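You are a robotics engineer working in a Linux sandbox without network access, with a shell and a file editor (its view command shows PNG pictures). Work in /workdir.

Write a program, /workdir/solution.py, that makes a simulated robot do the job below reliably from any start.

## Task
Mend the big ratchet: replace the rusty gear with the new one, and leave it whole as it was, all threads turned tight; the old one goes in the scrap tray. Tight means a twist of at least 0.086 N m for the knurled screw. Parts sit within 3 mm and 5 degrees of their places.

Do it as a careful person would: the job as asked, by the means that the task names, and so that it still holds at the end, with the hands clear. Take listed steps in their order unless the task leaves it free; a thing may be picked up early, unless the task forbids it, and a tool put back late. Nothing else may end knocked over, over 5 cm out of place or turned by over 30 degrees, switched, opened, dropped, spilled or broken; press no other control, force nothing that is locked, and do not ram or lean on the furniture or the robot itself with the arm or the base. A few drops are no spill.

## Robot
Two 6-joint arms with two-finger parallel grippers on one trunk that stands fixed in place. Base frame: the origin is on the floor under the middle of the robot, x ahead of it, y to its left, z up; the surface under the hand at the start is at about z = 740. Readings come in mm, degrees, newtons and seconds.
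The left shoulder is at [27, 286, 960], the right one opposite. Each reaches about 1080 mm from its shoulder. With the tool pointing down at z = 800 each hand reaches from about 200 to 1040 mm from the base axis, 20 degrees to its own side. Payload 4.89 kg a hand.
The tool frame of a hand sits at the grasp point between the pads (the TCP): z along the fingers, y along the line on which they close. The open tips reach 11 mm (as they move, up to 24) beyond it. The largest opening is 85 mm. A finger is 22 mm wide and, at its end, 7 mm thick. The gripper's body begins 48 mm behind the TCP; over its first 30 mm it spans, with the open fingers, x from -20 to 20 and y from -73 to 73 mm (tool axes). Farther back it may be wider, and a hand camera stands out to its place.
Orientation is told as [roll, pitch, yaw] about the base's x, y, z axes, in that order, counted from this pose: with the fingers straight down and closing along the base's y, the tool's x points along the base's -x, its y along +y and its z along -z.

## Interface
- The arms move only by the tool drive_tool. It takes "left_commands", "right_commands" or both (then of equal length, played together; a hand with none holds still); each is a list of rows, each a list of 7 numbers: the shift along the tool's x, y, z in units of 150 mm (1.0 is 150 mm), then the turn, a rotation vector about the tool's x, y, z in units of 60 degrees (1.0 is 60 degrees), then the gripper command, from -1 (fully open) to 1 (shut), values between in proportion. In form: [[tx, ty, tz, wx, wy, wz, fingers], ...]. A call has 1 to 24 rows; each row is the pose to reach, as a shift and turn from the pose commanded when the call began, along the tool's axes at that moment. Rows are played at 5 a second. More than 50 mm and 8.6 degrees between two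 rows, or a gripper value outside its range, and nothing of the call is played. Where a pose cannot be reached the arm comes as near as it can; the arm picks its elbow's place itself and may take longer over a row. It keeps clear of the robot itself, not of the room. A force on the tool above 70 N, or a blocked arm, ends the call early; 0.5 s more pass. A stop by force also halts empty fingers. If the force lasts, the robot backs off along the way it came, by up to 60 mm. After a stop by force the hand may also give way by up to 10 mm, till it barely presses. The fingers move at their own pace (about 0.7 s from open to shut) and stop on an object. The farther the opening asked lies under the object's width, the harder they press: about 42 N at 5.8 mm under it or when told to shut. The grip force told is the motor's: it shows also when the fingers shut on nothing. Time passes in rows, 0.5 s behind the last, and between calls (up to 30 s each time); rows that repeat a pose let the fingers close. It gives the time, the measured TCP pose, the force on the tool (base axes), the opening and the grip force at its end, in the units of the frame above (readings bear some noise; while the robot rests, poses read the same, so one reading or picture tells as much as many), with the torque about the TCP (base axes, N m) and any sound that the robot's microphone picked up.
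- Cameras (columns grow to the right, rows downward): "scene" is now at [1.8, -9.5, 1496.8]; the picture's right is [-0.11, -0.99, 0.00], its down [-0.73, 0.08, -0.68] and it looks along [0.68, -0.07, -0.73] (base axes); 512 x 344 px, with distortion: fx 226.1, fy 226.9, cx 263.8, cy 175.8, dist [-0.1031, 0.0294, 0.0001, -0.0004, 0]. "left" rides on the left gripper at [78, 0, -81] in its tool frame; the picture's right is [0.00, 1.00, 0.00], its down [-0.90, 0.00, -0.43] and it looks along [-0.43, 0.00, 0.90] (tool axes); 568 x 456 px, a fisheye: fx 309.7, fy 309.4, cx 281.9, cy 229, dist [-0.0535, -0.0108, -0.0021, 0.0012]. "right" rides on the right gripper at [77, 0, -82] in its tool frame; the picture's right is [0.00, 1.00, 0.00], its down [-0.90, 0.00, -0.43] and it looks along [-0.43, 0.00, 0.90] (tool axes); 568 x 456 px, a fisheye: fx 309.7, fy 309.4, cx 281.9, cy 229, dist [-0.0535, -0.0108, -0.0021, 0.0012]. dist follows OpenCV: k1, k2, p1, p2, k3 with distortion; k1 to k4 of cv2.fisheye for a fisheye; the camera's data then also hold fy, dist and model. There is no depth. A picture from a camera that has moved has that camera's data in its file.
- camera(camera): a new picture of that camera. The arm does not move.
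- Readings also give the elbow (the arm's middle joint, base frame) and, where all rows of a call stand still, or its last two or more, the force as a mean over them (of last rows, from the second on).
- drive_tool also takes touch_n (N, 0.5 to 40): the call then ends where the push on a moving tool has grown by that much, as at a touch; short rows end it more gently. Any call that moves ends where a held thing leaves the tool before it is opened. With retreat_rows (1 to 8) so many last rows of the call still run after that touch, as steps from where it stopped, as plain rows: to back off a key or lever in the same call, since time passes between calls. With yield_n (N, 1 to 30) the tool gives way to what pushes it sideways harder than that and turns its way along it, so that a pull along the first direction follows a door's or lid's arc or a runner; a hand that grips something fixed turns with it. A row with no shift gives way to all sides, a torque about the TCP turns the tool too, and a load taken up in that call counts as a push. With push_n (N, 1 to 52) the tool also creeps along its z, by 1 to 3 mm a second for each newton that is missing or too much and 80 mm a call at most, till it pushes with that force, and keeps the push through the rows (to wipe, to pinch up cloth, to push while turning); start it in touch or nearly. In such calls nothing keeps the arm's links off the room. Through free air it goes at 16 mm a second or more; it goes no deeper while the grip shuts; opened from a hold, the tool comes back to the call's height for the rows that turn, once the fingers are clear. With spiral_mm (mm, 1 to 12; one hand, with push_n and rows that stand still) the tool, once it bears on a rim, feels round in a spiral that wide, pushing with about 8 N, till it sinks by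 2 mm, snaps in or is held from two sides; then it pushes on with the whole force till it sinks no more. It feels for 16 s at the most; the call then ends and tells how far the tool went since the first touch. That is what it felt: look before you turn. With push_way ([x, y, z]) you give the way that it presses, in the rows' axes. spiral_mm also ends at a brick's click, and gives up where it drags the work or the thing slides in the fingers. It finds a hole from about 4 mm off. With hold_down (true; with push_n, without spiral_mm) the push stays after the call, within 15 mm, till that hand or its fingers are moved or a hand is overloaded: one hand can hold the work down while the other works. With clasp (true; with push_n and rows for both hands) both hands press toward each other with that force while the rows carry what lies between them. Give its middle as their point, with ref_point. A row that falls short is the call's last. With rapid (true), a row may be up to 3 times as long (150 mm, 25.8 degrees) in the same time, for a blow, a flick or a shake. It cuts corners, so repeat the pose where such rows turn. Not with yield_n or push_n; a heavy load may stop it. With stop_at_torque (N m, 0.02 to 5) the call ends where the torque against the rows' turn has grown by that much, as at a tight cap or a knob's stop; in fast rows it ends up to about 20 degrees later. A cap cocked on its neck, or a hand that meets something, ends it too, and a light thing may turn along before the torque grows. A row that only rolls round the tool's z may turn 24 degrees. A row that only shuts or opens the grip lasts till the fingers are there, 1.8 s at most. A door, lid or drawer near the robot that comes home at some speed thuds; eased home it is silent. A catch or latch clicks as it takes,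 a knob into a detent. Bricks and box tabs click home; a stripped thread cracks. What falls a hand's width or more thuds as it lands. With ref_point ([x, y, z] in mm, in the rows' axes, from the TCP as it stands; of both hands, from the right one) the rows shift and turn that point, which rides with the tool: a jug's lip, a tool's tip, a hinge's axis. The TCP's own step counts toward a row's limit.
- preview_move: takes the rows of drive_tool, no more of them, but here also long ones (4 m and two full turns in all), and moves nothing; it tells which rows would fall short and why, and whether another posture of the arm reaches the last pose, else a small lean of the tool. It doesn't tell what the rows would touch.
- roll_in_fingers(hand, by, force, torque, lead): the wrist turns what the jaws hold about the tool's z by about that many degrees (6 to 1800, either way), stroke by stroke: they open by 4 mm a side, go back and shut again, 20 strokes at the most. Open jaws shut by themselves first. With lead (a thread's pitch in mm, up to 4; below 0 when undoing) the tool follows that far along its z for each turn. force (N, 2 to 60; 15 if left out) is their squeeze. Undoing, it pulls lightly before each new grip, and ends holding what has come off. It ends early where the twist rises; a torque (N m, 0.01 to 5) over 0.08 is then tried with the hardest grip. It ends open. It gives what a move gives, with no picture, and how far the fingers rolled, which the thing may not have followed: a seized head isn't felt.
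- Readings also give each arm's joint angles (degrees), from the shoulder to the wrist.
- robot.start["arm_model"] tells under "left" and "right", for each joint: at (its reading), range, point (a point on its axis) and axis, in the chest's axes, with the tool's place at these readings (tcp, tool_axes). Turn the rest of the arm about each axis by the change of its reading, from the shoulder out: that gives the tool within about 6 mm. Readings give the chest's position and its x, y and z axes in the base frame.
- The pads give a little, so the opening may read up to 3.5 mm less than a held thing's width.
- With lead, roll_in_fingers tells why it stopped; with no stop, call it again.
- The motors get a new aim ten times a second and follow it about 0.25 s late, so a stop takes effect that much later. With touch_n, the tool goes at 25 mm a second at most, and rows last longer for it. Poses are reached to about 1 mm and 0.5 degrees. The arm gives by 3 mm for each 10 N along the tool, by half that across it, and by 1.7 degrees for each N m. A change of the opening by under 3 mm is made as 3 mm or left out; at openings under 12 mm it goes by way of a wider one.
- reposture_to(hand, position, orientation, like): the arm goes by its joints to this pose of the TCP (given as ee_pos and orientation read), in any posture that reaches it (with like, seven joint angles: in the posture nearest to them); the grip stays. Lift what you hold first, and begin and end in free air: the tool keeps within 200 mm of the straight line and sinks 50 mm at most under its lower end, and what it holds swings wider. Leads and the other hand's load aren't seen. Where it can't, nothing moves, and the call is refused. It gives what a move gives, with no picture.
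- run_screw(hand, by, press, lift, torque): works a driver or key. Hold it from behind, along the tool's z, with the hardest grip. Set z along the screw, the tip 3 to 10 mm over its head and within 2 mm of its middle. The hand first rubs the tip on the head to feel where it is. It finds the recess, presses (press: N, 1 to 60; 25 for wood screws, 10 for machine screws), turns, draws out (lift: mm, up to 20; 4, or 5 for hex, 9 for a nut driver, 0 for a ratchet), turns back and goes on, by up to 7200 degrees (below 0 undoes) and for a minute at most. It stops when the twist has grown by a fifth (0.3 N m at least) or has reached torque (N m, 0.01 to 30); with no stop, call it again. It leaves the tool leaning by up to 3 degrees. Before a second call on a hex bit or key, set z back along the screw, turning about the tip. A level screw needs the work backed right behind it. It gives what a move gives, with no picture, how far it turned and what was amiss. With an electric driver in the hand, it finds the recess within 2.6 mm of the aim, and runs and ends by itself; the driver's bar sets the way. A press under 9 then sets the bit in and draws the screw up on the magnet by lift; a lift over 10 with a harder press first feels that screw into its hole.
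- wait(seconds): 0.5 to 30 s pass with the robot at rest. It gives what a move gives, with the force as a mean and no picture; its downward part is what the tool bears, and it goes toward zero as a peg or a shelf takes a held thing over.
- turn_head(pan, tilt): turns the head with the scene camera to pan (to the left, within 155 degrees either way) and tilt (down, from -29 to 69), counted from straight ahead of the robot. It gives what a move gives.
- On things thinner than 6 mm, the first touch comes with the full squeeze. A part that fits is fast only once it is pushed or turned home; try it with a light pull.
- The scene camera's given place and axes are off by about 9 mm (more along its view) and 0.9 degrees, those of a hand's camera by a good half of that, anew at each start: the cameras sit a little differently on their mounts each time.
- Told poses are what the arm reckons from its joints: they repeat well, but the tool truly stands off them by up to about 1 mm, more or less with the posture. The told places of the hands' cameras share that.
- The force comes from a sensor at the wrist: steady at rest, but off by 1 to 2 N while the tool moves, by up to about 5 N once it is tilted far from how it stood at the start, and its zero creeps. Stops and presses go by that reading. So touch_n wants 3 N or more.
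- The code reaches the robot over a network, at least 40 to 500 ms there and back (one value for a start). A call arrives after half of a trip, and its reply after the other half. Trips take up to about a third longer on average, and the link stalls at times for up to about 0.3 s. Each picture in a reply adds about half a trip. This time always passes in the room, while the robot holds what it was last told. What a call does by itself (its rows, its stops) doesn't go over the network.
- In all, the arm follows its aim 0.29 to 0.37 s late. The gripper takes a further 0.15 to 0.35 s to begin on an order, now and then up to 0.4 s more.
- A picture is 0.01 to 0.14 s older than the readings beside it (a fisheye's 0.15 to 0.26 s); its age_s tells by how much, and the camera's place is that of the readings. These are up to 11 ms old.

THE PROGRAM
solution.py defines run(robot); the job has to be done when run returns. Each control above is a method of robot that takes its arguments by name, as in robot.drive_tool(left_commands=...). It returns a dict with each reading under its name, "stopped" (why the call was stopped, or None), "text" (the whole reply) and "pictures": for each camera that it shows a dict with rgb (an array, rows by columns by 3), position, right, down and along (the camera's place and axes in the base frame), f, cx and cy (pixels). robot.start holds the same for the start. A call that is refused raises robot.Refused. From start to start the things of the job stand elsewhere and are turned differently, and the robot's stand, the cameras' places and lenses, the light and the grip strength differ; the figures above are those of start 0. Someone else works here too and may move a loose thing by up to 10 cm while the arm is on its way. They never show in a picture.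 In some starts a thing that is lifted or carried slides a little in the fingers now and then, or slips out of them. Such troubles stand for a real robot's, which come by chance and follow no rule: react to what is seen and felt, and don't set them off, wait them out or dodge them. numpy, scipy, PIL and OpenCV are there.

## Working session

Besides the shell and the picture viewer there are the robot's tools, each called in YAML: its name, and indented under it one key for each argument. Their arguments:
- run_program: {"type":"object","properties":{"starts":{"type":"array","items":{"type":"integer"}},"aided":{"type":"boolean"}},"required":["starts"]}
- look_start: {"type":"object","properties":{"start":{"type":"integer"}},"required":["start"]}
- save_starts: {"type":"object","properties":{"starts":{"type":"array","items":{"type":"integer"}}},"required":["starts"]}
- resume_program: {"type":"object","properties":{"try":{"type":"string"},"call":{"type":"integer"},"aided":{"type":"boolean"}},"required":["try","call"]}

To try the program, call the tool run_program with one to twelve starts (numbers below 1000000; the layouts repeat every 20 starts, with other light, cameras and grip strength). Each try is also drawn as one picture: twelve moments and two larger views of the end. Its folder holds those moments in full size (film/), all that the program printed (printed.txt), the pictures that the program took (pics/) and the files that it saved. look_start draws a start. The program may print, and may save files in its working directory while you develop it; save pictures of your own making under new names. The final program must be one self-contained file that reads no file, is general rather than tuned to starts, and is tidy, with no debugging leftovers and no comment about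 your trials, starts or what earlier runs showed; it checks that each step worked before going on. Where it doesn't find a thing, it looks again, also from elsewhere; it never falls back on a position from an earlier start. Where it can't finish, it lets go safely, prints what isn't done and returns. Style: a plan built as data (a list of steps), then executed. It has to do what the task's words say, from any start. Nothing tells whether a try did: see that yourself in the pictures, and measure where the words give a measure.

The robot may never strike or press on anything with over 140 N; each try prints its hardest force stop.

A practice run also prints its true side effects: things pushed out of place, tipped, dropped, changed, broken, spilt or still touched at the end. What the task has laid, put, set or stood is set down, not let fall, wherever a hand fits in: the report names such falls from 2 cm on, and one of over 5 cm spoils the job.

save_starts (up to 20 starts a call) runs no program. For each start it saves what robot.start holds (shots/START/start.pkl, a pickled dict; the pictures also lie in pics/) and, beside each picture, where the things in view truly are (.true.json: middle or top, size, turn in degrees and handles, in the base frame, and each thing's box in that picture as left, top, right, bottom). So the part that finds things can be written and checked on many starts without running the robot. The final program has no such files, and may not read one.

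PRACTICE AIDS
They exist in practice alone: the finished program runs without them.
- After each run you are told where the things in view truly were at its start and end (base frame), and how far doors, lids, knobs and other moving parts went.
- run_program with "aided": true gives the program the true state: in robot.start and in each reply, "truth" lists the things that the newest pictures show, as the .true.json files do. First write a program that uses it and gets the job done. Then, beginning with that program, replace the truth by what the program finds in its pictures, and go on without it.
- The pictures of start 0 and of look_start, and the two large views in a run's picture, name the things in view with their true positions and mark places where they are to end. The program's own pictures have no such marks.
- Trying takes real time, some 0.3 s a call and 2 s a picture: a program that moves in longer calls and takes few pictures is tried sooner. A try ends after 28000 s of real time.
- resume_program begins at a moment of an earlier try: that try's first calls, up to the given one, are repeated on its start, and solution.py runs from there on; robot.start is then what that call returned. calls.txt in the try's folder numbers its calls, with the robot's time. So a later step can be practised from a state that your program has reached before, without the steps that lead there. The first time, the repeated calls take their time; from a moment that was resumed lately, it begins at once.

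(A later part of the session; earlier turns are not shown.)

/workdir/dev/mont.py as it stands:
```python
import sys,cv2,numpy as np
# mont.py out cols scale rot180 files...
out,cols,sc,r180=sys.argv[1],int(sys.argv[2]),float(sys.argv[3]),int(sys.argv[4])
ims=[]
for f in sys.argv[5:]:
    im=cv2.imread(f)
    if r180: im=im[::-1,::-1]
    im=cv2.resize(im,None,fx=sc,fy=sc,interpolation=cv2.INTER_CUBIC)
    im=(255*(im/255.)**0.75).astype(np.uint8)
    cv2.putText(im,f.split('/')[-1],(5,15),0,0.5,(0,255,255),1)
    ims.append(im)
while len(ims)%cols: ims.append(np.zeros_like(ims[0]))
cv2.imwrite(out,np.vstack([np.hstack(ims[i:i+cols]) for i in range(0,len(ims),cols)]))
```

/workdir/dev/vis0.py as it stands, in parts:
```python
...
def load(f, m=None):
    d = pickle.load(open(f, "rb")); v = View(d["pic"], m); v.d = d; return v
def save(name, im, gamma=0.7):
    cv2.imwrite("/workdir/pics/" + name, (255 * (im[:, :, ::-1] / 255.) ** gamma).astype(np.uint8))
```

run_program:
  starts: [20,21,22,23,25,26,27,28,29,30,31,32]
  aided: true

```text
start 20: the program ran to its end; ended at 52 s after 36 calls; force stops 0; side effects: none; picture: runs/012_start20/film.png
truly, at the start (base frame, mm): new gear middle [573.0, -103.0, 771.0], turned -9.0 degrees; ratchet cover middle [730.0, -127.0, 797.0], turned -90.0 degrees; knurled screw middle [730.0, -143.0, 796.0], turned -90.0 degrees; knurled screw middle [730.0, -180.0, 796.0], turned -90.0 degrees; rusty gear middle [730.0, -90.0, 794.0], turned -90.0 degrees; scrap top [678.0, 71.0, 744.0], turned -66.0 degrees; scrap tray middle [678.0, 71.0, 756.0], turned -66.0 degrees; screw block middle [615.0, -340.0, 750.0], turned -90.0 degrees; gear block middle [605.0, -220.0, 746.0], turned -90.0 degrees
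truly, at the end (base frame, mm): new gear middle [573.0, -103.0, 772.0], turned -9.0 degrees; ratchet cover middle [730.0, -127.0, 797.0], turned -90.0 degrees; knurled screw middle [730.0, -143.0, 796.0], turned -90.0 degrees; knurled screw middle [730.0, -180.0, 796.0], turned -90.0 degrees; rusty gear middle [730.0, -90.0, 794.0], turned -90.0 degrees; scrap top [678.0, 71.0, 744.0], turned -66.0 degrees; gear block middle [605.0, -220.0, 746.0], turned -90.0 degrees; scrap tray middle [678.0, 71.0, 756.0], turned -66.0 degrees; screw block middle [615.0, -340.0, 750.0], turned -90.0 degrees; leaflet middle [951.0, -106.0, 873.0], turned -102.0 degrees
grip t 35.9 pos [ 573.  -103.2  807.6] ori [0.0, 0.0, -8.8] F [0.6 0.7 0.3] T [-0.11  0.05  0.  ] open 18.7 ff 34.1 stop None
grip 35.9 [(array([  0.,   0., -36.]), 0)] 18.7 34.1 [0.6 0.7 0.3] 0.0]
0 37.2 [(array([  0.,   0., -36.]), 0)] 18.7 33.6 [ 0.6  0.1 -3.4] 0.0]
1 38.6 [(array([  0.,   0., -37.]), 0)] 18.7 33.9 [-0.4  1.3 -3.4] 0.0]
2 40.1 [(array([  0.,  -0., -36.]), 0)] 18.7 34.1 [ 0.   1.  -3.8] 0.0]
3 42.0 [(array([  0.,  -0., -36.]), 0)] 18.7 33.9 [ 0.8  1.7 -3.1] 0.0]
4 43.7 [(array([  0.,  -0., -36.]), 0)] 18.7 33.8 [ 0.5  0.3 -2.9] 0.0]
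5 45.2 [(array([  0.,   0., -36.]), 0)] 18.7 33.8 [-0.3  1.7 -2.5] 0.0]
down 48.9 [(array([  1.,  -0., -36.]), 0)] 18.7 33.7 [ 0.1  0.9 -1.2] 0.0] | stopped in row 8 (right hand): the force on the tool changed by as much as was asked; the commanded pose now lies on the row's line, as far along as the tool got

start 21: the program ran to its end; ended at 59 s after 36 calls; force stops 0; side effects: none; picture: runs/012_start21/film.png
truly, at the start (base frame, mm): new gear middle [755.0, -177.0, 771.0], turned 87.0 degrees; ratchet cover middle [680.0, -77.0, 797.0], turned -90.0 degrees; knurled screw middle [680.0, -93.0, 796.0], turned -90.0 degrees; knurled screw middle [680.0, -130.0, 796.0], turned -90.0 degrees; rusty gear middle [680.0, -40.0, 794.0], turned -90.0 degrees; scrap top [654.0, 180.0, 744.0], turned -104.0 degrees; screw block middle [565.0, -290.0, 750.0], turned -90.0 degrees; scrap tray middle [654.0, 180.0, 756.0], turned -104.0 degrees; gear block middle [555.0, -170.0, 746.0], turned -90.0 degrees
truly, at the end (base frame, mm): new gear middle [755.0, -177.0, 772.0], turned 87.0 degrees; ratchet cover middle [680.0, -77.0, 797.0], turned -90.0 degrees; knurled screw middle [680.0, -93.0, 796.0], turned -90.0 degrees; knurled screw middle [680.0, -130.0, 796.0], turned -90.0 degrees; rusty gear middle [680.0, -40.0, 794.0], turned -90.0 degrees; scrap top [654.0, 180.0, 744.0], turned -104.0 degrees; leaflet middle [920.0, -124.0, 873.0], turned -96.0 degrees; gear block middle [555.0, -170.0, 746.0], turned -90.0 degrees; screw block middle [565.0, -290.0, 750.0], turned -90.0 degrees; scrap tray middle [654.0, 180.0, 756.0], turned -104.0 degrees
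grip t 39.6 pos [ 755.3 -176.8  808.1] ori [0.1, 0.0, -3.0] F [ 0.8 -1.  -0.2] T [0.07 0.12 0.02] open 18.8 ff 39.3 stop None
grip 39.6 [(array([ -0.,  -0., -36.]), 0)] 18.8 39.3 [ 0.8 -1.  -0.2] 0.0]
0 40.9 [(array([  0.,  -0., -37.]), 0)] 18.8 40.2 [ 1.   0.1 -3.8] 0.0]
1 42.4 [(array([ -0.,  -0., -37.]), 0)] 18.8 39.9 [ 0.3  0.  -4. ] 0.0]
2 45.0 [(array([ -0.,   0., -37.]), 0)] 18.8 39.8 [ 0.9 -0.6 -3.8] 0.0]
3 46.9 [(array([ -1.,   0., -37.]), 1)] 18.8 40.4 [ 1.1  0.2 -4.2] 0.0]
4 50.2 [(array([ -0.,   0., -36.]), 0)] 18.8 40.1 [ 0.4  0.1 -4. ] 0.0]
5 51.7 [(array([ -0.,  -0., -36.]), 0)] 18.8 39.8 [ 1.2  0.1 -3.2] 0.0]
down 55.8 [(array([ -0.,  -0., -36.]), 0)] 18.8 39.7 [ 1.5 -0.5 -2. ] 0.0] | stopped in row 8 (right hand): the force on the tool changed by as much as was asked; the commanded pose now lies on the row's line, as far along as the tool got

start 22: the program ran to its end; ended at 51 s after 36 calls; force stops 0; side effects: none; picture: runs/012_start22/film.png
truly, at the start (base frame, mm): new gear middle [518.0, -77.0, 771.0], turned -72.0 degrees; ratchet cover middle [730.0, -27.0, 797.0], turned -90.0 degrees; knurled screw middle [730.0, -43.0, 796.0], turned -90.0 degrees; knurled screw middle [730.0, -80.0, 796.0], turned -90.0 degrees; rusty gear middle [730.0, 10.0, 794.0], turned -90.0 degrees; scrap top [823.0, 171.0, 744.0], turned -110.0 degrees; scrap tray middle [823.0, 171.0, 756.0], turned -110.0 degrees; screw block middle [615.0, -240.0, 750.0], turned -90.0 degrees; gear block middle [605.0, -120.0, 746.0], turned -90.0 degrees
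truly, at the end (base frame, mm): new gear middle [518.0, -77.0, 772.0], turned -72.0 degrees; ratchet cover middle [730.0, -27.0, 797.0], turned -90.0 degrees; knurled screw middle [730.0, -43.0, 796.0], turned -90.0 degrees; knurled screw middle [730.0, -80.0, 796.0], turned -90.0 degrees; rusty gear middle [730.0, 10.0, 794.0], turned -90.0 degrees; scrap top [823.0, 171.0, 744.0], turned -110.0 degrees; gear block middle [605.0, -120.0, 746.0], turned -90.0 degrees; screw block middle [615.0, -240.0, 750.0], turned -90.0 degrees; scrap tray middle [823.0, 171.0, 756.0], turned -110.0 degrees; leaflet middle [947.0, -164.0, 873.0], turned -78.0 degrees
grip t 34.5 pos [518.3 -76.6 808.6] ori [0.2, -0.1, 17.9] F [ 0.7 -0.1  1.1] T [0.01 0.1  0.  ] open 18.7 ff 40.4 stop None
grip 34.5 [(array([ -0.,  -0., -37.]), 0)] 18.7 40.4 [ 0.7 -0.1  1.1] 0.0]
0 35.8 [(array([  0.,   0., -37.]), 0)] 18.7 39.9 [ 0.7 -1.1 -3.1] 0.0]
1 37.3 [(array([  0.,   0., -37.]), 0)] 18.7 40.0 [ 0.5 -0.4 -3.5] 0.0]
2 39.1 [(array([ -0.,  -1., -37.]), 0)] 18.7 39.7 [-0.1 -0.7 -3.6] 0.0]
3 41.2 [(array([ -0.,   0., -37.]), 0)] 18.7 40.0 [ 0.4 -0.8 -3.1] 0.0]
4 42.2 [(array([  0.,   0., -38.]), 0)] 18.7 39.4 [ 0.6 -0.5 -2.7] 0.0]
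5 43.7 [(array([  0.,  -0., -37.]), 0)] 18.7 40.1 [-0.1 -0.9 -3.2] 0.0]
down 47.3 [(array([ -0.,  -0., -36.]), 0)] 18.7 39.7 [ 0.1 -0.5 -1.7] 0.0] | stopped in row 8 (right hand): the force on the tool changed by as much as was asked; the commanded pose now lies on the row's line, as far along as the tool got

start 23: the program ran to its end; ended at 41 s after 34 calls; force stops 0; side effects: none; picture: runs/012_start23/film.png
truly, at the start (base frame, mm): new gear middle [614.0, -13.0, 771.0], turned 1.0 degrees; ratchet cover middle [730.0, -27.0, 797.0], turned -90.0 degrees; knurled screw middle [730.0, -43.0, 796.0], turned -90.0 degrees; knurled screw middle [730.0, -80.0, 796.0], turned -90.0 degrees; rusty gear middle [730.0, 10.0, 794.0], turned -90.0 degrees; scrap top [703.0, 225.0, 744.0], turned -98.0 degrees; screw block middle [615.0, -240.0, 750.0], turned -90.0 degrees; gear block middle [605.0, -120.0, 746.0], turned -90.0 degrees; scrap tray middle [703.0, 225.0, 756.0], turned -98.0 degrees; leaflet middle [948.0, -44.0, 873.0], turned -96.0 degrees
truly, at the end (base frame, mm): new gear middle [616.0, -7.0, 771.0], turned 4.0 degrees; ratchet cover middle [730.0, -27.0, 797.0], turned -90.0 degrees; knurled screw middle [730.0, -43.0, 796.0], turned -90.0 degrees; knurled screw middle [730.0, -80.0, 796.0], turned -90.0 degrees; rusty gear middle [730.0, 10.0, 794.0], turned -90.0 degrees; scrap top [703.0, 225.0, 744.0], turned -98.0 degrees; gear block middle [605.0, -120.0, 746.0], turned -90.0 degrees; screw block middle [615.0, -240.0, 750.0], turned -90.0 degrees; scrap tray middle [703.0, 225.0, 756.0], turned -98.0 degrees; leaflet middle [948.0, -44.0, 873.0], turned -96.0 degrees
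grip t 29.5 pos [613.9 -13.5 807.7] ori [0.2, -0.1, 1.1] F [0.5 0.7 0.1] T [-0.05  0.1  -0.01] open 18.8 ff 39.1 stop None
grip 29.5 [(array([  0.,   0., -36.]), 1)] 18.8 39.1 [0.5 0.7 0.1] 0.0]
0 30.7 [(array([  2.,   7., -78.]), 0)] 0.0 31.0 [0.2 0.4 0.5] 0.0] | stopped in row 2 (right hand): the held thing left the tool; the commanded pose is now the measured one
1 32.0 [(array([   2.,    6., -134.]), 0)] 0.0 31.1 [ 0.6  0.8 -0.2] 0.0]
2 33.1 [(array([ -14.,   43., -134.]), 0)] 0.0 31.1 [0.1 0.1 0.6] 0.0]
3 34.8 [(array([  86.,   83., -134.]), 0)] 0.0 31.6 [0.7 0.5 0.1] 0.0]
4 36.5 [(array([   2.,    6., -134.]), 0)] 0.0 31.4 [0.1 0.1 0.4] 0.0]
5 37.8 [(array([  2.,   6., -79.]), 0)] 0.0 31.7 [0.6 0.5 0.8] 0.0]

start 25: the program ran to its end; ended at 47 s after 36 calls; force stops 0; side effects: none; picture: runs/012_start25/film.png
truly, at the start (base frame, mm): new gear middle [711.0, -86.0, 771.0], turned 59.0 degrees; ratchet cover middle [630.0, -27.0, 797.0], turned -90.0 degrees; knurled screw middle [630.0, -43.0, 796.0], turned -90.0 degrees; knurled screw middle [630.0, -80.0, 796.0], turned -90.0 degrees; rusty gear middle [630.0, 10.0, 794.0], turned -90.0 degrees; scrap top [691.0, 234.0, 744.0], turned -94.0 degrees; scrap tray middle [691.0, 234.0, 756.0], turned -94.0 degrees; screw block middle [515.0, -240.0, 750.0], turned -90.0 degrees; gear block middle [505.0, -120.0, 746.0], turned -90.0 degrees; leaflet middle [860.0, -102.0, 873.0], turned -91.0 degrees
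truly, at the end (base frame, mm): new gear middle [710.0, -86.0, 772.0], turned 59.0 degrees; ratchet cover middle [630.0, -27.0, 797.0], turned -90.0 degrees; knurled screw middle [630.0, -43.0, 796.0], turned -90.0 degrees; knurled screw middle [630.0, -80.0, 796.0], turned -90.0 degrees; rusty gear middle [630.0, 10.0, 794.0], turned -90.0 degrees; scrap top [691.0, 234.0, 744.0], turned -94.0 degrees; leaflet middle [860.0, -102.0, 873.0], turned -91.0 degrees; gear block middle [505.0, -120.0, 746.0], turned -90.0 degrees; screw block middle [515.0, -240.0, 750.0], turned -90.0 degrees; scrap tray middle [691.0, 234.0, 756.0], turned -94.0 degrees
grip t 31.1 pos [711.4 -86.1 808. ] ori [0.0, -0.1, -30.8] F [-0.6  0.5 -0.9] T [-0.07 -0.09  0.01] open 18.9 ff 30.7 stop None
grip 31.1 [(array([ -0.,   0., -36.]), 1)] 18.9 30.7 [-0.6  0.5 -0.9] 0.0]
0 32.2 [(array([ -1.,   0., -36.]), 1)] 18.9 31.3 [ 0.   0.5 -4.1] 0.0]
1 33.4 [(array([ -0.,   0., -37.]), 1)] 18.9 31.6 [ 0.5  0.5 -3.9] 0.0]
2 35.7 [(array([ -1.,   1., -41.]), 1)] 18.9 30.5 [-0.3 -0.3 -4.1] 0.0]
3 37.4 [(array([ -1.,   0., -42.]), 1)] 18.9 31.4 [ 0.   0.  -4.3] 0.0]
4 40.4 [(array([ -0.,   1., -48.]), 0)] 18.9 31.5 [-0.2  0.4 -3.5] 0.0]
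5 41.7 [(array([ -0.,  -0., -48.]), 0)] 18.9 31.0 [ 0.   0.1 -3.5] 0.0]
down 43.8 [(array([ -1.,   0., -47.]), 0)] 18.9 30.9 [-0.3 -0.2 -2. ] 0.0] | stopped in row 3 (right hand): the force on the tool changed by as much as was asked; the commanded pose now lies on the row's line, as far along as the tool got

start 26: the program ran to its end; ended at 48 s after 36 calls; force stops 0; side effects: none; picture: runs/012_start26/film.png
truly, at the start (base frame, mm): new gear middle [709.0, -50.0, 771.0], turned -128.0 degrees; ratchet cover middle [630.0, 73.0, 797.0], turned -90.0 degrees; knurled screw middle [630.0, 57.0, 796.0], turned -90.0 degrees; knurled screw middle [630.0, 20.0, 796.0], turned -90.0 degrees; rusty gear middle [630.0, 110.0, 794.0], turned -90.0 degrees; scrap top [642.0, 264.0, 744.0], turned -94.0 degrees; scrap tray middle [642.0, 264.0, 756.0], turned -94.0 degrees; screw block middle [515.0, -140.0, 750.0], turned -90.0 degrees; leaflet middle [879.0, 30.0, 873.0], turned -92.0 degrees; gear block middle [505.0, -20.0, 746.0], turned -90.0 degrees
truly, at the end (base frame, mm): new gear middle [709.0, -50.0, 772.0], turned -128.0 degrees; ratchet cover middle [630.0, 73.0, 797.0], turned -90.0 degrees; knurled screw middle [630.0, 57.0, 796.0], turned -90.0 degrees; knurled screw middle [630.0, 20.0, 796.0], turned -90.0 degrees; rusty gear middle [630.0, 110.0, 794.0], turned -90.0 degrees; scrap top [642.0, 264.0, 744.0], turned -94.0 degrees; leaflet middle [879.0, 30.0, 873.0], turned -92.0 degrees; gear block middle [505.0, -20.0, 746.0], turned -90.0 degrees; screw block middle [515.0, -140.0, 750.0], turned -90.0 degrees; scrap tray middle [642.0, 264.0, 756.0], turned -94.0 degrees
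grip t 30.4 pos [708.4 -50.1 808.4] ori [0.0, 0.1, -38.0] F [-0.6  0.5 -0.3] T [-0.07 -0.04  0.03] open 18.9 ff 30.6 stop None
grip 30.4 [(array([  1.,   0., -36.]), 0)] 18.9 30.6 [-0.6  0.5 -0.3] 0.0]
0 31.5 [(array([  0.,   0., -36.]), 0)] 18.9 31.4 [ 0.   0.6 -4.9] 0.0]
1 32.8 [(array([  0.,   0., -36.]), 0)] 18.9 30.4 [ 0.   0.1 -4.6] 0.0]
2 35.3 [(array([  0.,  -1., -37.]), 0)] 18.9 31.0 [ 0.4  0.3 -3.6] 0.0]
3 37.0 [(array([  0.,   0., -37.]), 0)] 18.9 31.3 [ 0.2  0.6 -4.3] 0.0]
4 40.2 [(array([  0.,   0., -36.]), 0)] 18.9 31.1 [-0.8  0.  -3.8] 0.0]
5 41.5 [(array([ -0.,   0., -37.]), 0)] 18.9 30.5 [ 0.   0.8 -3.9] 0.0]
down 44.7 [(array([  0.,  -0., -36.]), 0)] 18.9 30.9 [-0.1  0.5 -2.2] 0.0] | stopped in row 8 (right hand): the force on the tool changed by as much as was asked; the commanded pose now lies on the row's line, as far along as the tool got

start 27: the program ran to its end; ended at 55 s after 36 calls; force stops 0; side effects: none; picture: runs/012_start27/film.png
truly, at the start (base frame, mm): new gear middle [516.0, 37.0, 771.0], turned -81.0 degrees; ratchet cover middle [630.0, 23.0, 797.0], turned -90.0 degrees; knurled screw middle [630.0, 7.0, 796.0], turned -90.0 degrees; knurled screw middle [630.0, -30.0, 796.0], turned -90.0 degrees; rusty gear middle [630.0, 60.0, 794.0], turned -90.0 degrees; scrap top [576.0, 247.0, 744.0], turned -65.0 degrees; screw block middle [515.0, -190.0, 750.0], turned -90.0 degrees; scrap tray middle [576.0, 247.0, 756.0], turned -65.0 degrees; leaflet middle [808.0, 13.0, 873.0], turned -93.0 degrees; gear block middle [505.0, -70.0, 746.0], turned -90.0 degrees
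truly, at the end (base frame, mm): new gear middle [516.0, 37.0, 772.0], turned -81.0 degrees; ratchet cover middle [630.0, 23.0, 797.0], turned -90.0 degrees; knurled screw middle [630.0, 7.0, 796.0], turned -90.0 degrees; knurled screw middle [630.0, -30.0, 796.0], turned -90.0 degrees; rusty gear middle [630.0, 60.0, 794.0], turned -90.0 degrees; scrap top [576.0, 247.0, 744.0], turned -65.0 degrees; gear block middle [505.0, -70.0, 746.0], turned -90.0 degrees; scrap tray middle [576.0, 247.0, 756.0], turned -65.0 degrees; screw block middle [515.0, -190.0, 750.0], turned -90.0 degrees; leaflet middle [808.0, 13.0, 873.0], turned -93.0 degrees
grip t 37.0 pos [516.1  37.2 807.8] ori [-0.1, 0.1, 8.9] F [ 0.3 -0.5  0.4] T [0.   0.   0.01] open 18.8 ff 34.1 stop None
grip 37.0 [(array([ -0.,  -0., -36.]), 1)] 18.8 34.1 [ 0.3 -0.5  0.4] 0.0]
0 38.4 [(array([ -1.,   0., -36.]), 1)] 18.8 33.3 [ 0.1 -0.1 -3.8] 0.0]
1 40.0 [(array([  0.,   0., -37.]), 1)] 18.8 34.0 [-0.1  0.  -4.1] 0.0]
2 41.4 [(array([ -1.,   1., -36.]), 1)] 18.8 33.9 [ 0.   0.1 -3.9] 0.0]
3 43.3 [(array([  0.,   0., -36.]), 1)] 18.8 33.7 [-0.1  0.3 -3.6] 0.0]
4 45.3 [(array([ -0.,  -0., -37.]), 1)] 18.8 33.8 [-0.5 -0.5 -3.7] 0.0]
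5 46.9 [(array([ -0.,   0., -36.]), 1)] 18.8 33.7 [-0.3  0.2 -3.5] 0.0]
down 50.9 [(array([ -0.,  -0., -36.]), 1)] 18.8 33.9 [-0.4  0.2 -2.2] 0.0] | stopped in row 8 (right hand): the force on the tool changed by as much as was asked; the commanded pose now lies on the row's line, as far along as the tool got

start 28: the program ran to its end; ended at 47 s after 36 calls; force stops 0; side effects: none; picture: runs/012_start28/film.png
truly, at the start (base frame, mm): new gear middle [571.0, -31.0, 771.0], turned -36.0 degrees; ratchet cover middle [730.0, -27.0, 797.0], turned -90.0 degrees; knurled screw middle [730.0, -43.0, 796.0], turned -90.0 degrees; knurled screw middle [730.0, -80.0, 796.0], turned -90.0 degrees; rusty gear middle [730.0, 10.0, 794.0], turned -90.0 degrees; scrap top [711.0, 227.0, 744.0], turned -72.0 degrees; scrap tray middle [711.0, 227.0, 756.0], turned -72.0 degrees; screw block middle [615.0, -240.0, 750.0], turned -90.0 degrees; gear block middle [605.0, -120.0, 746.0], turned -90.0 degrees
truly, at the end (base frame, mm): new gear middle [571.0, -31.0, 772.0], turned -36.0 degrees; ratchet cover middle [730.0, -27.0, 797.0], turned -90.0 degrees; knurled screw middle [730.0, -43.0, 796.0], turned -90.0 degrees; knurled screw middle [730.0, -80.0, 796.0], turned -90.0 degrees; rusty gear middle [730.0, 10.0, 794.0], turned -90.0 degrees; scrap top [711.0, 227.0, 744.0], turned -72.0 degrees; gear block middle [605.0, -120.0, 746.0], turned -90.0 degrees; screw block middle [615.0, -240.0, 750.0], turned -90.0 degrees; scrap tray middle [711.0, 227.0, 756.0], turned -72.0 degrees; leaflet middle [961.0, -158.0, 873.0], turned -88.0 degrees
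grip t 31.9 pos [571.4 -31.  807.9] ori [0.0, -0.1, -35.9] F [-0.3  1.   0. ] T [-0.01 -0.05  0.01] open 18.9 ff 37.7 stop None
grip 31.9 [(array([ -0.,   0., -36.]), 1)] 18.9 37.7 [-0.3  1.   0. ] 0.0]
0 33.1 [(array([ -0.,   0., -36.]), 1)] 18.9 37.5 [ 0.2  1.1 -3. ] 0.0]
1 34.5 [(array([  0.,   0., -36.]), 1)] 18.9 37.4 [ 0.  -0.2 -3.9] 0.0]
2 35.9 [(array([  0.,   0., -36.]), 1)] 18.9 37.9 [-0.2  0.4 -3.7] 0.0]
3 37.6 [(array([  0.,   0., -36.]), 1)] 18.9 37.5 [ 0.4  0.5 -3.2] 0.0]
4 38.9 [(array([ -0.,   0., -36.]), 1)] 18.9 37.9 [-0.6 -0.2 -2.5] 0.0]
5 40.3 [(array([ -0.,   0., -36.]), 1)] 18.9 37.9 [-0.2 -0.2 -3.3] 0.0]
down 43.7 [(array([ -0.,   1., -36.]), 1)] 18.9 37.5 [ 0.2  0.3 -1.7] 0.0] | stopped in row 8 (right hand): the force on the tool changed by as much as was asked; the commanded pose now lies on the row's line, as far along as the tool got

start 29: the program ran to its end; ended at 58 s after 36 calls; force stops 0; side effects: none; picture: runs/012_start29/film.png
truly, at the start (base frame, mm): new gear middle [565.0, 16.0, 771.0], turned 13.0 degrees; ratchet cover middle [730.0, -27.0, 797.0], turned -90.0 degrees; knurled screw middle [730.0, -43.0, 796.0], turned -90.0 degrees; knurled screw middle [730.0, -80.0, 796.0], turned -90.0 degrees; rusty gear middle [730.0, 10.0, 794.0], turned -90.0 degrees; scrap top [713.0, 243.0, 744.0], turned -123.0 degrees; screw block middle [615.0, -240.0, 750.0], turned -90.0 degrees; gear block middle [605.0, -120.0, 746.0], turned -90.0 degrees; scrap tray middle [713.0, 243.0, 756.0], turned -123.0 degrees; leaflet middle [950.0, -42.0, 873.0], turned -83.0 degrees
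truly, at the end (base frame, mm): new gear middle [565.0, 17.0, 772.0], turned 13.0 degrees; ratchet cover middle [730.0, -27.0, 797.0], turned -90.0 degrees; knurled screw middle [730.0, -43.0, 796.0], turned -90.0 degrees; knurled screw middle [730.0, -80.0, 796.0], turned -90.0 degrees; rusty gear middle [730.0, 10.0, 794.0], turned -90.0 degrees; scrap top [713.0, 243.0, 744.0], turned -123.0 degrees; gear block middle [605.0, -120.0, 746.0], turned -90.0 degrees; screw block middle [615.0, -240.0, 750.0], turned -90.0 degrees; scrap tray middle [713.0, 243.0, 756.0], turned -123.0 degrees; leaflet middle [950.0, -42.0, 873.0], turned -83.0 degrees
grip t 38.7 pos [564.4  16.  807.8] ori [0.1, 0.1, 12.9] F [0.  0.2 0.6] T [-0.04 -0.03  0.02] open 18.7 ff 33.7 stop None
grip 38.7 [(array([  1.,   0., -36.]), 1)] 18.7 33.7 [0.  0.2 0.6] 0.0]
0 40.1 [(array([ -0.,   0., -36.]), 1)] 18.7 34.0 [ 0.1 -1.2 -4.3] 0.0]
1 41.8 [(array([  0.,   0., -36.]), 1)] 18.7 34.1 [ 0.5 -0.3 -3.9] 0.0]
2 43.6 [(array([ -0.,   0., -36.]), 1)] 18.7 34.0 [-0.4 -0.9 -4. ] 0.0]
3 45.7 [(array([  0.,   0., -36.]), 1)] 18.7 34.1 [ 0.  -0.2 -3.7] 0.0]
4 47.7 [(array([  0.,   1., -36.]), 1)] 18.7 34.7 [-0.3 -1.3 -3.1] 0.0]
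5 49.4 [(array([ -0.,   1., -36.]), 1)] 18.7 33.4 [-0.4 -0.2 -4. ] 0.0]
down 53.7 [(array([  0.,  -0., -36.]), 0)] 18.7 33.6 [ 0.  -0.3 -2.7] 0.0] | stopped in row 8 (right hand): the force on the tool changed by as much as was asked; the commanded pose now lies on the row's line, as far along as the tool got

start 30: the program ran to its end; ended at 53 s after 36 calls; force stops 0; side effects: none; picture: runs/012_start30/film.png
truly, at the start (base frame, mm): new gear middle [714.0, -142.0, 771.0], turned -35.0 degrees; ratchet cover middle [630.0, -77.0, 797.0], turned -90.0 degrees; knurled screw middle [630.0, -93.0, 796.0], turned -90.0 degrees; knurled screw middle [630.0, -130.0, 796.0], turned -90.0 degrees; rusty gear middle [630.0, -40.0, 794.0], turned -90.0 degrees; scrap top [655.0, 191.0, 744.0], turned -125.0 degrees; screw block middle [515.0, -290.0, 750.0], turned -90.0 degrees; scrap tray middle [655.0, 191.0, 756.0], turned -125.0 degrees; gear block middle [505.0, -170.0, 746.0], turned -90.0 degrees; leaflet middle [886.0, -139.0, 873.0], turned -91.0 degrees
truly, at the end (base frame, mm): new gear middle [714.0, -142.0, 772.0], turned -35.0 degrees; ratchet cover middle [630.0, -77.0, 797.0], turned -90.0 degrees; knurled screw middle [630.0, -93.0, 796.0], turned -90.0 degrees; knurled screw middle [630.0, -130.0, 796.0], turned -90.0 degrees; rusty gear middle [630.0, -40.0, 794.0], turned -90.0 degrees; scrap top [655.0, 191.0, 744.0], turned -125.0 degrees; leaflet middle [886.0, -139.0, 873.0], turned -91.0 degrees; gear block middle [505.0, -170.0, 746.0], turned -90.0 degrees; screw block middle [515.0, -290.0, 750.0], turned -90.0 degrees; scrap tray middle [655.0, 191.0, 756.0], turned -125.0 degrees
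grip t 34.8 pos [ 713.3 -142.   807.7] ori [-0.1, 0.2, -34.9] F [-0.4 -1.1  0.6] T [-0.03  0.    0.  ] open 18.9 ff 35.7 stop None
grip 34.8 [(array([  1.,   0., -36.]), 1)] 18.9 35.7 [-0.4 -1.1  0.6] 0.0]
0 36.0 [(array([ -0.,  -0., -36.]), 1)] 18.9 35.9 [-0.3 -0.3 -4. ] 0.0]
1 37.5 [(array([  1.,   0., -36.]), 1)] 18.9 35.5 [-0.3  0.2 -4.2] 0.0]
2 40.0 [(array([ -0.,   0., -40.]), 0)] 18.9 35.2 [-0.1 -0.3 -3.3] 0.0]
3 41.8 [(array([  0.,   1., -41.]), 0)] 18.9 35.5 [ 0.2  0.  -3.6] 0.0]
4 45.1 [(array([  0.,   1., -41.]), 0)] 18.9 36.1 [-0.6 -0.1 -3.4] 0.0]
5 46.5 [(array([  0.,   0., -41.]), 0)] 18.9 35.6 [-0.1 -0.5 -2.9] 0.0]
down 49.8 [(array([  0.,   0., -40.]), 0)] 18.9 35.6 [-0.4 -0.5 -1.4] 0.0] | stopped in row 6 (right hand): the force on the tool changed by as much as was asked; the commanded pose now lies on the row's line, as far along as the tool got

start 31: the program ran to its end; ended at 54 s after 36 calls; force stops 0; side effects: none; picture: runs/012_start31/film.png
truly, at the start (base frame, mm): new gear middle [470.0, -58.0, 771.0], turned -131.0 degrees; ratchet cover middle [730.0, 23.0, 797.0], turned -90.0 degrees; knurled screw middle [730.0, 7.0, 796.0], turned -90.0 degrees; knurled screw middle [730.0, -30.0, 796.0], turned -90.0 degrees; rusty gear middle [730.0, 60.0, 794.0], turned -90.0 degrees; scrap top [735.0, 244.0, 744.0], turned -99.0 degrees; screw block middle [615.0, -190.0, 750.0], turned -90.0 degrees; gear block middle [605.0, -70.0, 746.0], turned -90.0 degrees; scrap tray middle [735.0, 244.0, 756.0], turned -99.0 degrees; leaflet middle [975.0, -116.0, 873.0], turned -101.0 degrees
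truly, at the end (base frame, mm): new gear middle [470.0, -58.0, 772.0], turned -131.0 degrees; ratchet cover middle [730.0, 23.0, 797.0], turned -90.0 degrees; knurled screw middle [730.0, 7.0, 796.0], turned -90.0 degrees; knurled screw middle [730.0, -30.0, 796.0], turned -90.0 degrees; rusty gear middle [730.0, 60.0, 794.0], turned -90.0 degrees; scrap top [735.0, 244.0, 744.0], turned -99.0 degrees; gear block middle [605.0, -70.0, 746.0], turned -90.0 degrees; screw block middle [615.0, -190.0, 750.0], turned -90.0 degrees; scrap tray middle [735.0, 244.0, 756.0], turned -99.0 degrees
grip t 36.1 pos [470.1 -57.8 808.4] ori [0.0, 0.2, -40.9] F [ 2.1 -0.1  0.4] T [0.01 0.27 0.  ] open 18.8 ff 42.4 stop None
grip 36.1 [(array([ -0.,  -0., -36.]), 0)] 18.8 42.4 [ 2.1 -0.1  0.4] 0.0]
0 37.5 [(array([  0.,   0., -37.]), 0)] 18.8 41.0 [ 1.  -0.6 -3.7] 0.0]
1 39.0 [(array([  0.,   0., -37.]), 0)] 18.8 41.9 [ 0.6  0.8 -4.3] 0.0]
2 41.4 [(array([  0.,   0., -37.]), 0)] 18.8 41.3 [-0.1 -0.8 -3. ] 0.0]
3 43.3 [(array([  0.,   0., -37.]), 0)] 18.8 41.3 [ 0.8  0.4 -2.4] 0.0]
4 44.8 [(array([ -0.,  -0., -37.]), 0)] 18.8 41.6 [ 1.2 -0.1 -3.9] 0.0]
5 46.3 [(array([ -0.,   0., -37.]), 0)] 18.8 42.1 [ 1.1 -0.5 -3.9] 0.0]
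down 50.1 [(array([ -0.,  -0., -36.]), 0)] 18.8 42.0 [ 0.7  0.1 -2.4] 0.0] | stopped in row 8 (right hand): the force on the tool changed by as much as was asked; the commanded pose now lies on the row's line, as far along as the tool got

start 32: the program ran to its end; ended at 44 s after 36 calls; force stops 0; side effects: none; picture: runs/012_start32/film.png
truly, at the start (base frame, mm): new gear middle [512.0, -26.0, 771.0], turned -171.0 degrees; ratchet cover middle [730.0, -27.0, 797.0], turned -90.0 degrees; knurled screw middle [730.0, -43.0, 796.0], turned -90.0 degrees; knurled screw middle [730.0, -80.0, 796.0], turned -90.0 degrees; rusty gear middle [730.0, 10.0, 794.0], turned -90.0 degrees; scrap top [745.0, 234.0, 744.0], turned -53.0 degrees; screw block middle [615.0, -240.0, 750.0], turned -90.0 degrees; gear block middle [605.0, -120.0, 746.0], turned -90.0 degrees; leaflet middle [896.0, -120.0, 873.0], turned -89.0 degrees; scrap tray middle [745.0, 234.0, 756.0], turned -53.0 degrees
truly, at the end (base frame, mm): new gear middle [512.0, -26.0, 772.0], turned -171.0 degrees; ratchet cover middle [730.0, -27.0, 797.0], turned -90.0 degrees; knurled screw middle [730.0, -43.0, 796.0], turned -90.0 degrees; knurled screw middle [730.0, -80.0, 796.0], turned -90.0 degrees; rusty gear middle [730.0, 10.0, 794.0], turned -90.0 degrees; scrap top [745.0, 234.0, 744.0], turned -53.0 degrees; gear block middle [605.0, -120.0, 746.0], turned -90.0 degrees; screw block middle [615.0, -240.0, 750.0], turned -90.0 degrees; scrap tray middle [745.0, 234.0, 756.0], turned -53.0 degrees; leaflet middle [896.0, -120.0, 873.0], turned -89.0 degrees
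grip t 29.6 pos [511.8 -26.4 808.2] ori [-0.3, 0.2, 9.0] F [0.2 0.2 0.9] T [0.   0.02 0.02] open 18.9 ff 33.7 stop None
grip 29.6 [(array([  0.,   0., -36.]), 0)] 18.9 33.7 [0.2 0.2 0.9] 0.0]
0 30.7 [(array([ -0.,  -0., -36.]), 0)] 18.9 33.9 [-0.3  0.1 -3.4] 0.0]
1 32.0 [(array([  0.,   0., -36.]), 0)] 18.9 33.4 [-0.2  0.2 -3.5] 0.0]
2 33.7 [(array([  0.,   0., -37.]), 0)] 18.9 33.9 [-0.1 -0.4 -3.1] 0.0]
3 35.3 [(array([  0.,  -0., -36.]), 0)] 18.9 34.3 [ 0.3  0.3 -3.6] 0.0]
4 36.6 [(array([  0.,   0., -37.]), 0)] 18.9 34.5 [-0.2  0.1 -3.9] 0.0]
5 37.9 [(array([ -0.,   0., -37.]), 0)] 18.9 34.0 [-0.1  0.1 -3.5] 0.0]
down 41.0 [(array([ -0.,   0., -36.]), 0)] 18.9 33.2 [ 0.1 -0.1 -2.6] 0.0] | stopped in row 8 (right hand): the force on the tool changed by as much as was asked; the commanded pose now lies on the row's line, as far along as the tool got
```

```bash
cd /workdir/runs; for d in $(ls -d * | tail -12); do echo == $d; cut -c1-140 $d/printed.txt | sed 's/array//g; s/np.float64//g' | grep -v '^grip t'; done
```

```text
== 012_start20
grip 35.9 [(([  0.,   0., -36.]), 0)] 18.7 34.1 [0.6 0.7 0.3] 0.0]
0 37.2 [(([  0.,   0., -36.]), 0)] 18.7 33.6 [ 0.6  0.1 -3.4] 0.0]
1 38.6 [(([  0.,   0., -37.]), 0)] 18.7 33.9 [-0.4  1.3 -3.4] 0.0]
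2 40.1 [(([  0.,  -0., -36.]), 0)] 18.7 34.1 [ 0.   1.  -3.8] 0.0]
3 42.0 [(([  0.,  -0., -36.]), 0)] 18.7 33.9 [ 0.8  1.7 -3.1] 0.0]
4 43.7 [(([  0.,  -0., -36.]), 0)] 18.7 33.8 [ 0.5  0.3 -2.9] 0.0]
5 45.2 [(([  0.,   0., -36.]), 0)] 18.7 33.8 [-0.3  1.7 -2.5] 0.0]
down 48.9 [(([  1.,  -0., -36.]), 0)] 18.7 33.7 [ 0.1  0.9 -1.2] 0.0] | stopped in row 8 (right hand): the force on the tool changed by
== 012_start21
grip 39.6 [(([ -0.,  -0., -36.]), 0)] 18.8 39.3 [ 0.8 -1.  -0.2] 0.0]
0 40.9 [(([  0.,  -0., -37.]), 0)] 18.8 40.2 [ 1.   0.1 -3.8] 0.0]
1 42.4 [(([ -0.,  -0., -37.]), 0)] 18.8 39.9 [ 0.3  0.  -4. ] 0.0]
2 45.0 [(([ -0.,   0., -37.]), 0)] 18.8 39.8 [ 0.9 -0.6 -3.8] 0.0]
3 46.9 [(([ -1.,   0., -37.]), 1)] 18.8 40.4 [ 1.1  0.2 -4.2] 0.0]
4 50.2 [(([ -0.,   0., -36.]), 0)] 18.8 40.1 [ 0.4  0.1 -4. ] 0.0]
5 51.7 [(([ -0.,  -0., -36.]), 0)] 18.8 39.8 [ 1.2  0.1 -3.2] 0.0]
down 55.8 [(([ -0.,  -0., -36.]), 0)] 18.8 39.7 [ 1.5 -0.5 -2. ] 0.0] | stopped in row 8 (right hand): the force on the tool changed by
== 012_start22
grip 34.5 [(([ -0.,  -0., -37.]), 0)] 18.7 40.4 [ 0.7 -0.1  1.1] 0.0]
0 35.8 [(([  0.,   0., -37.]), 0)] 18.7 39.9 [ 0.7 -1.1 -3.1] 0.0]
1 37.3 [(([  0.,   0., -37.]), 0)] 18.7 40.0 [ 0.5 -0.4 -3.5] 0.0]
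2 39.1 [(([ -0.,  -1., -37.]), 0)] 18.7 39.7 [-0.1 -0.7 -3.6] 0.0]
3 41.2 [(([ -0.,   0., -37.]), 0)] 18.7 40.0 [ 0.4 -0.8 -3.1] 0.0]
4 42.2 [(([  0.,   0., -38.]), 0)] 18.7 39.4 [ 0.6 -0.5 -2.7] 0.0]
5 43.7 [(([  0.,  -0., -37.]), 0)] 18.7 40.1 [-0.1 -0.9 -3.2] 0.0]
down 47.3 [(([ -0.,  -0., -36.]), 0)] 18.7 39.7 [ 0.1 -0.5 -1.7] 0.0] | stopped in row 8 (right hand): the force on the tool changed by
== 012_start23
grip 29.5 [(([  0.,   0., -36.]), 1)] 18.8 39.1 [0.5 0.7 0.1] 0.0]
0 30.7 [(([  2.,   7., -78.]), 0)] 0.0 31.0 [0.2 0.4 0.5] 0.0] | stopped in row 2 (right hand): the held thing left the tool; the comma
1 32.0 [(([   2.,    6., -134.]), 0)] 0.0 31.1 [ 0.6  0.8 -0.2] 0.0]
2 33.1 [(([ -14.,   43., -134.]), 0)] 0.0 31.1 [0.1 0.1 0.6] 0.0]
3 34.8 [(([  86.,   83., -134.]), 0)] 0.0 31.6 [0.7 0.5 0.1] 0.0]
4 36.5 [(([   2.,    6., -134.]), 0)] 0.0 31.4 [0.1 0.1 0.4] 0.0]
5 37.8 [(([  2.,   6., -79.]), 0)] 0.0 31.7 [0.6 0.5 0.8] 0.0]
== 012_start25
grip 31.1 [(([ -0.,   0., -36.]), 1)] 18.9 30.7 [-0.6  0.5 -0.9] 0.0]
0 32.2 [(([ -1.,   0., -36.]), 1)] 18.9 31.3 [ 0.   0.5 -4.1] 0.0]
1 33.4 [(([ -0.,   0., -37.]), 1)] 18.9 31.6 [ 0.5  0.5 -3.9] 0.0]
2 35.7 [(([ -1.,   1., -41.]), 1)] 18.9 30.5 [-0.3 -0.3 -4.1] 0.0]
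3 37.4 [(([ -1.,   0., -42.]), 1)] 18.9 31.4 [ 0.   0.  -4.3] 0.0]
4 40.4 [(([ -0.,   1., -48.]), 0)] 18.9 31.5 [-0.2  0.4 -3.5] 0.0]
5 41.7 [(([ -0.,  -0., -48.]), 0)] 18.9 31.0 [ 0.   0.1 -3.5] 0.0]
down 43.8 [(([ -1.,   0., -47.]), 0)] 18.9 30.9 [-0.3 -0.2 -2. ] 0.0] | stopped in row 3 (right hand): the force on the tool changed by
== 012_start26
grip 30.4 [(([  1.,   0., -36.]), 0)] 18.9 30.6 [-0.6  0.5 -0.3] 0.0]
0 31.5 [(([  0.,   0., -36.]), 0)] 18.9 31.4 [ 0.   0.6 -4.9] 0.0]
1 32.8 [(([  0.,   0., -36.]), 0)] 18.9 30.4 [ 0.   0.1 -4.6] 0.0]
2 35.3 [(([  0.,  -1., -37.]), 0)] 18.9 31.0 [ 0.4  0.3 -3.6] 0.0]
3 37.0 [(([  0.,   0., -37.]), 0)] 18.9 31.3 [ 0.2  0.6 -4.3] 0.0]
4 40.2 [(([  0.,   0., -36.]), 0)] 18.9 31.1 [-0.8  0.  -3.8] 0.0]
5 41.5 [(([ -0.,   0., -37.]), 0)] 18.9 30.5 [ 0.   0.8 -3.9] 0.0]
down 44.7 [(([  0.,  -0., -36.]), 0)] 18.9 30.9 [-0.1  0.5 -2.2] 0.0] | stopped in row 8 (right hand): the force on the tool changed by
== 012_start27
grip 37.0 [(([ -0.,  -0., -36.]), 1)] 18.8 34.1 [ 0.3 -0.5  0.4] 0.0]
0 38.4 [(([ -1.,   0., -36.]), 1)] 18.8 33.3 [ 0.1 -0.1 -3.8] 0.0]
1 40.0 [(([  0.,   0., -37.]), 1)] 18.8 34.0 [-0.1  0.  -4.1] 0.0]
2 41.4 [(([ -1.,   1., -36.]), 1)] 18.8 33.9 [ 0.   0.1 -3.9] 0.0]
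3 43.3 [(([  0.,   0., -36.]), 1)] 18.8 33.7 [-0.1  0.3 -3.6] 0.0]
4 45.3 [(([ -0.,  -0., -37.]), 1)] 18.8 33.8 [-0.5 -0.5 -3.7] 0.0]
5 46.9 [(([ -0.,   0., -36.]), 1)] 18.8 33.7 [-0.3  0.2 -3.5] 0.0]
down 50.9 [(([ -0.,  -0., -36.]), 1)] 18.8 33.9 [-0.4  0.2 -2.2] 0.0] | stopped in row 8 (right hand): the force on the tool changed by
== 012_start28
grip 31.9 [(([ -0.,   0., -36.]), 1)] 18.9 37.7 [-0.3  1.   0. ] 0.0]
0 33.1 [(([ -0.,   0., -36.]), 1)] 18.9 37.5 [ 0.2  1.1 -3. ] 0.0]
1 34.5 [(([  0.,   0., -36.]), 1)] 18.9 37.4 [ 0.  -0.2 -3.9] 0.0]
2 35.9 [(([  0.,   0., -36.]), 1)] 18.9 37.9 [-0.2  0.4 -3.7] 0.0]
3 37.6 [(([  0.,   0., -36.]), 1)] 18.9 37.5 [ 0.4  0.5 -3.2] 0.0]
4 38.9 [(([ -0.,   0., -36.]), 1)] 18.9 37.9 [-0.6 -0.2 -2.5] 0.0]
5 40.3 [(([ -0.,   0., -36.]), 1)] 18.9 37.9 [-0.2 -0.2 -3.3] 0.0]
down 43.7 [(([ -0.,   1., -36.]), 1)] 18.9 37.5 [ 0.2  0.3 -1.7] 0.0] | stopped in row 8 (right hand): the force on the tool changed by
== 012_start29
grip 38.7 [(([  1.,   0., -36.]), 1)] 18.7 33.7 [0.  0.2 0.6] 0.0]
0 40.1 [(([ -0.,   0., -36.]), 1)] 18.7 34.0 [ 0.1 -1.2 -4.3] 0.0]
1 41.8 [(([  0.,   0., -36.]), 1)] 18.7 34.1 [ 0.5 -0.3 -3.9] 0.0]
2 43.6 [(([ -0.,   0., -36.]), 1)] 18.7 34.0 [-0.4 -0.9 -4. ] 0.0]
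3 45.7 [(([  0.,   0., -36.]), 1)] 18.7 34.1 [ 0.  -0.2 -3.7] 0.0]
4 47.7 [(([  0.,   1., -36.]), 1)] 18.7 34.7 [-0.3 -1.3 -3.1] 0.0]
5 49.4 [(([ -0.,   1., -36.]), 1)] 18.7 33.4 [-0.4 -0.2 -4. ] 0.0]
down 53.7 [(([  0.,  -0., -36.]), 0)] 18.7 33.6 [ 0.  -0.3 -2.7] 0.0] | stopped in row 8 (right hand): the force on the tool changed by
== 012_start30
grip 34.8 [(([  1.,   0., -36.]), 1)] 18.9 35.7 [-0.4 -1.1  0.6] 0.0]
0 36.0 [(([ -0.,  -0., -36.]), 1)] 18.9 35.9 [-0.3 -0.3 -4. ] 0.0]
1 37.5 [(([  1.,   0., -36.]), 1)] 18.9 35.5 [-0.3  0.2 -4.2] 0.0]
2 40.0 [(([ -0.,   0., -40.]), 0)] 18.9 35.2 [-0.1 -0.3 -3.3] 0.0]
3 41.8 [(([  0.,   1., -41.]), 0)] 18.9 35.5 [ 0.2  0.  -3.6] 0.0]
4 45.1 [(([  0.,   1., -41.]), 0)] 18.9 36.1 [-0.6 -0.1 -3.4] 0.0]
5 46.5 [(([  0.,   0., -41.]), 0)] 18.9 35.6 [-0.1 -0.5 -2.9] 0.0]
down 49.8 [(([  0.,   0., -40.]), 0)] 18.9 35.6 [-0.4 -0.5 -1.4] 0.0] | stopped in row 6 (right hand): the force on the tool changed by
== 012_start31
grip 36.1 [(([ -0.,  -0., -36.]), 0)] 18.8 42.4 [ 2.1 -0.1  0.4] 0.0]
0 37.5 [(([  0.,   0., -37.]), 0)] 18.8 41.0 [ 1.  -0.6 -3.7] 0.0]
1 39.0 [(([  0.,   0., -37.]), 0)] 18.8 41.9 [ 0.6  0.8 -4.3] 0.0]
2 41.4 [(([  0.,   0., -37.]), 0)] 18.8 41.3 [-0.1 -0.8 -3. ] 0.0]
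3 43.3 [(([  0.,   0., -37.]), 0)] 18.8 41.3 [ 0.8  0.4 -2.4] 0.0]
4 44.8 [(([ -0.,  -0., -37.]), 0)] 18.8 41.6 [ 1.2 -0.1 -3.9] 0.0]
5 46.3 [(([ -0.,   0., -37.]), 0)] 18.8 42.1 [ 1.1 -0.5 -3.9] 0.0]
down 50.1 [(([ -0.,  -0., -36.]), 0)] 18.8 42.0 [ 0.7  0.1 -2.4] 0.0] | stopped in row 8 (right hand): the force on the tool changed by
== 012_start32
grip 29.6 [(([  0.,   0., -36.]), 0)] 18.9 33.7 [0.2 0.2 0.9] 0.0]
0 30.7 [(([ -0.,  -0., -36.]), 0)] 18.9 33.9 [-0.3  0.1 -3.4] 0.0]
1 32.0 [(([  0.,   0., -36.]), 0)] 18.9 33.4 [-0.2  0.2 -3.5] 0.0]
2 33.7 [(([  0.,   0., -37.]), 0)] 18.9 33.9 [-0.1 -0.4 -3.1] 0.0]
3 35.3 [(([  0.,  -0., -36.]), 0)] 18.9 34.3 [ 0.3  0.3 -3.6] 0.0]
4 36.6 [(([  0.,   0., -37.]), 0)] 18.9 34.5 [-0.2  0.1 -3.9] 0.0]
5 37.9 [(([ -0.,   0., -37.]), 0)] 18.9 34.0 [-0.1  0.1 -3.5] 0.0]
down 41.0 [(([ -0.,   0., -36.]), 0)] 18.9 33.2 [ 0.1 -0.1 -2.6] 0.0] | stopped in row 8 (right hand): the force on the tool changed by
```

```bash
cd /workdir/runs; python3 ../dev/mont.py ../pics/m.png 4 0.85 1 012_start*/survey.pkl 2>/dev/null; python3 - <<'EOF'
import sys; sys.path.insert(0,'/workdir/dev')
from vis0 import *
import glob
ims=[cv2.resize(load(f).rgb[::-1,::-1],None,fx=.85,fy=.85,interpolation=cv2.INTER_AREA) for f in sorted(glob.glob('012_start*/survey.pkl'))]
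save('m.png',np.vstack([np.hstack(ims[i:i+4]) for i in (0,4,8)]),1)
ims=[]
for f in sorted(glob.glob('012_start*/new0.pkl')):
    v=load(f); ims.append(cv2.resize(v.rgb[::-1,::-1][170:370,186:386],None,fx=1.6,fy=1.6,interpolation=cv2.INTER_CUBIC))
for f in sorted(glob.glob('012_start*/newnear.pkl')):
    v=load(f); ims.append(cv2.resize(v.rgb[::-1,::-1][130:330,186:386],None,fx=1.6,fy=1.6,interpolation=cv2.INTER_CUBIC))
save('m2.png',np.vstack([np.hstack(ims[i:i+6]) for i in (0,6,12,18)]),1)
EOF
```

```text
(no output)
```

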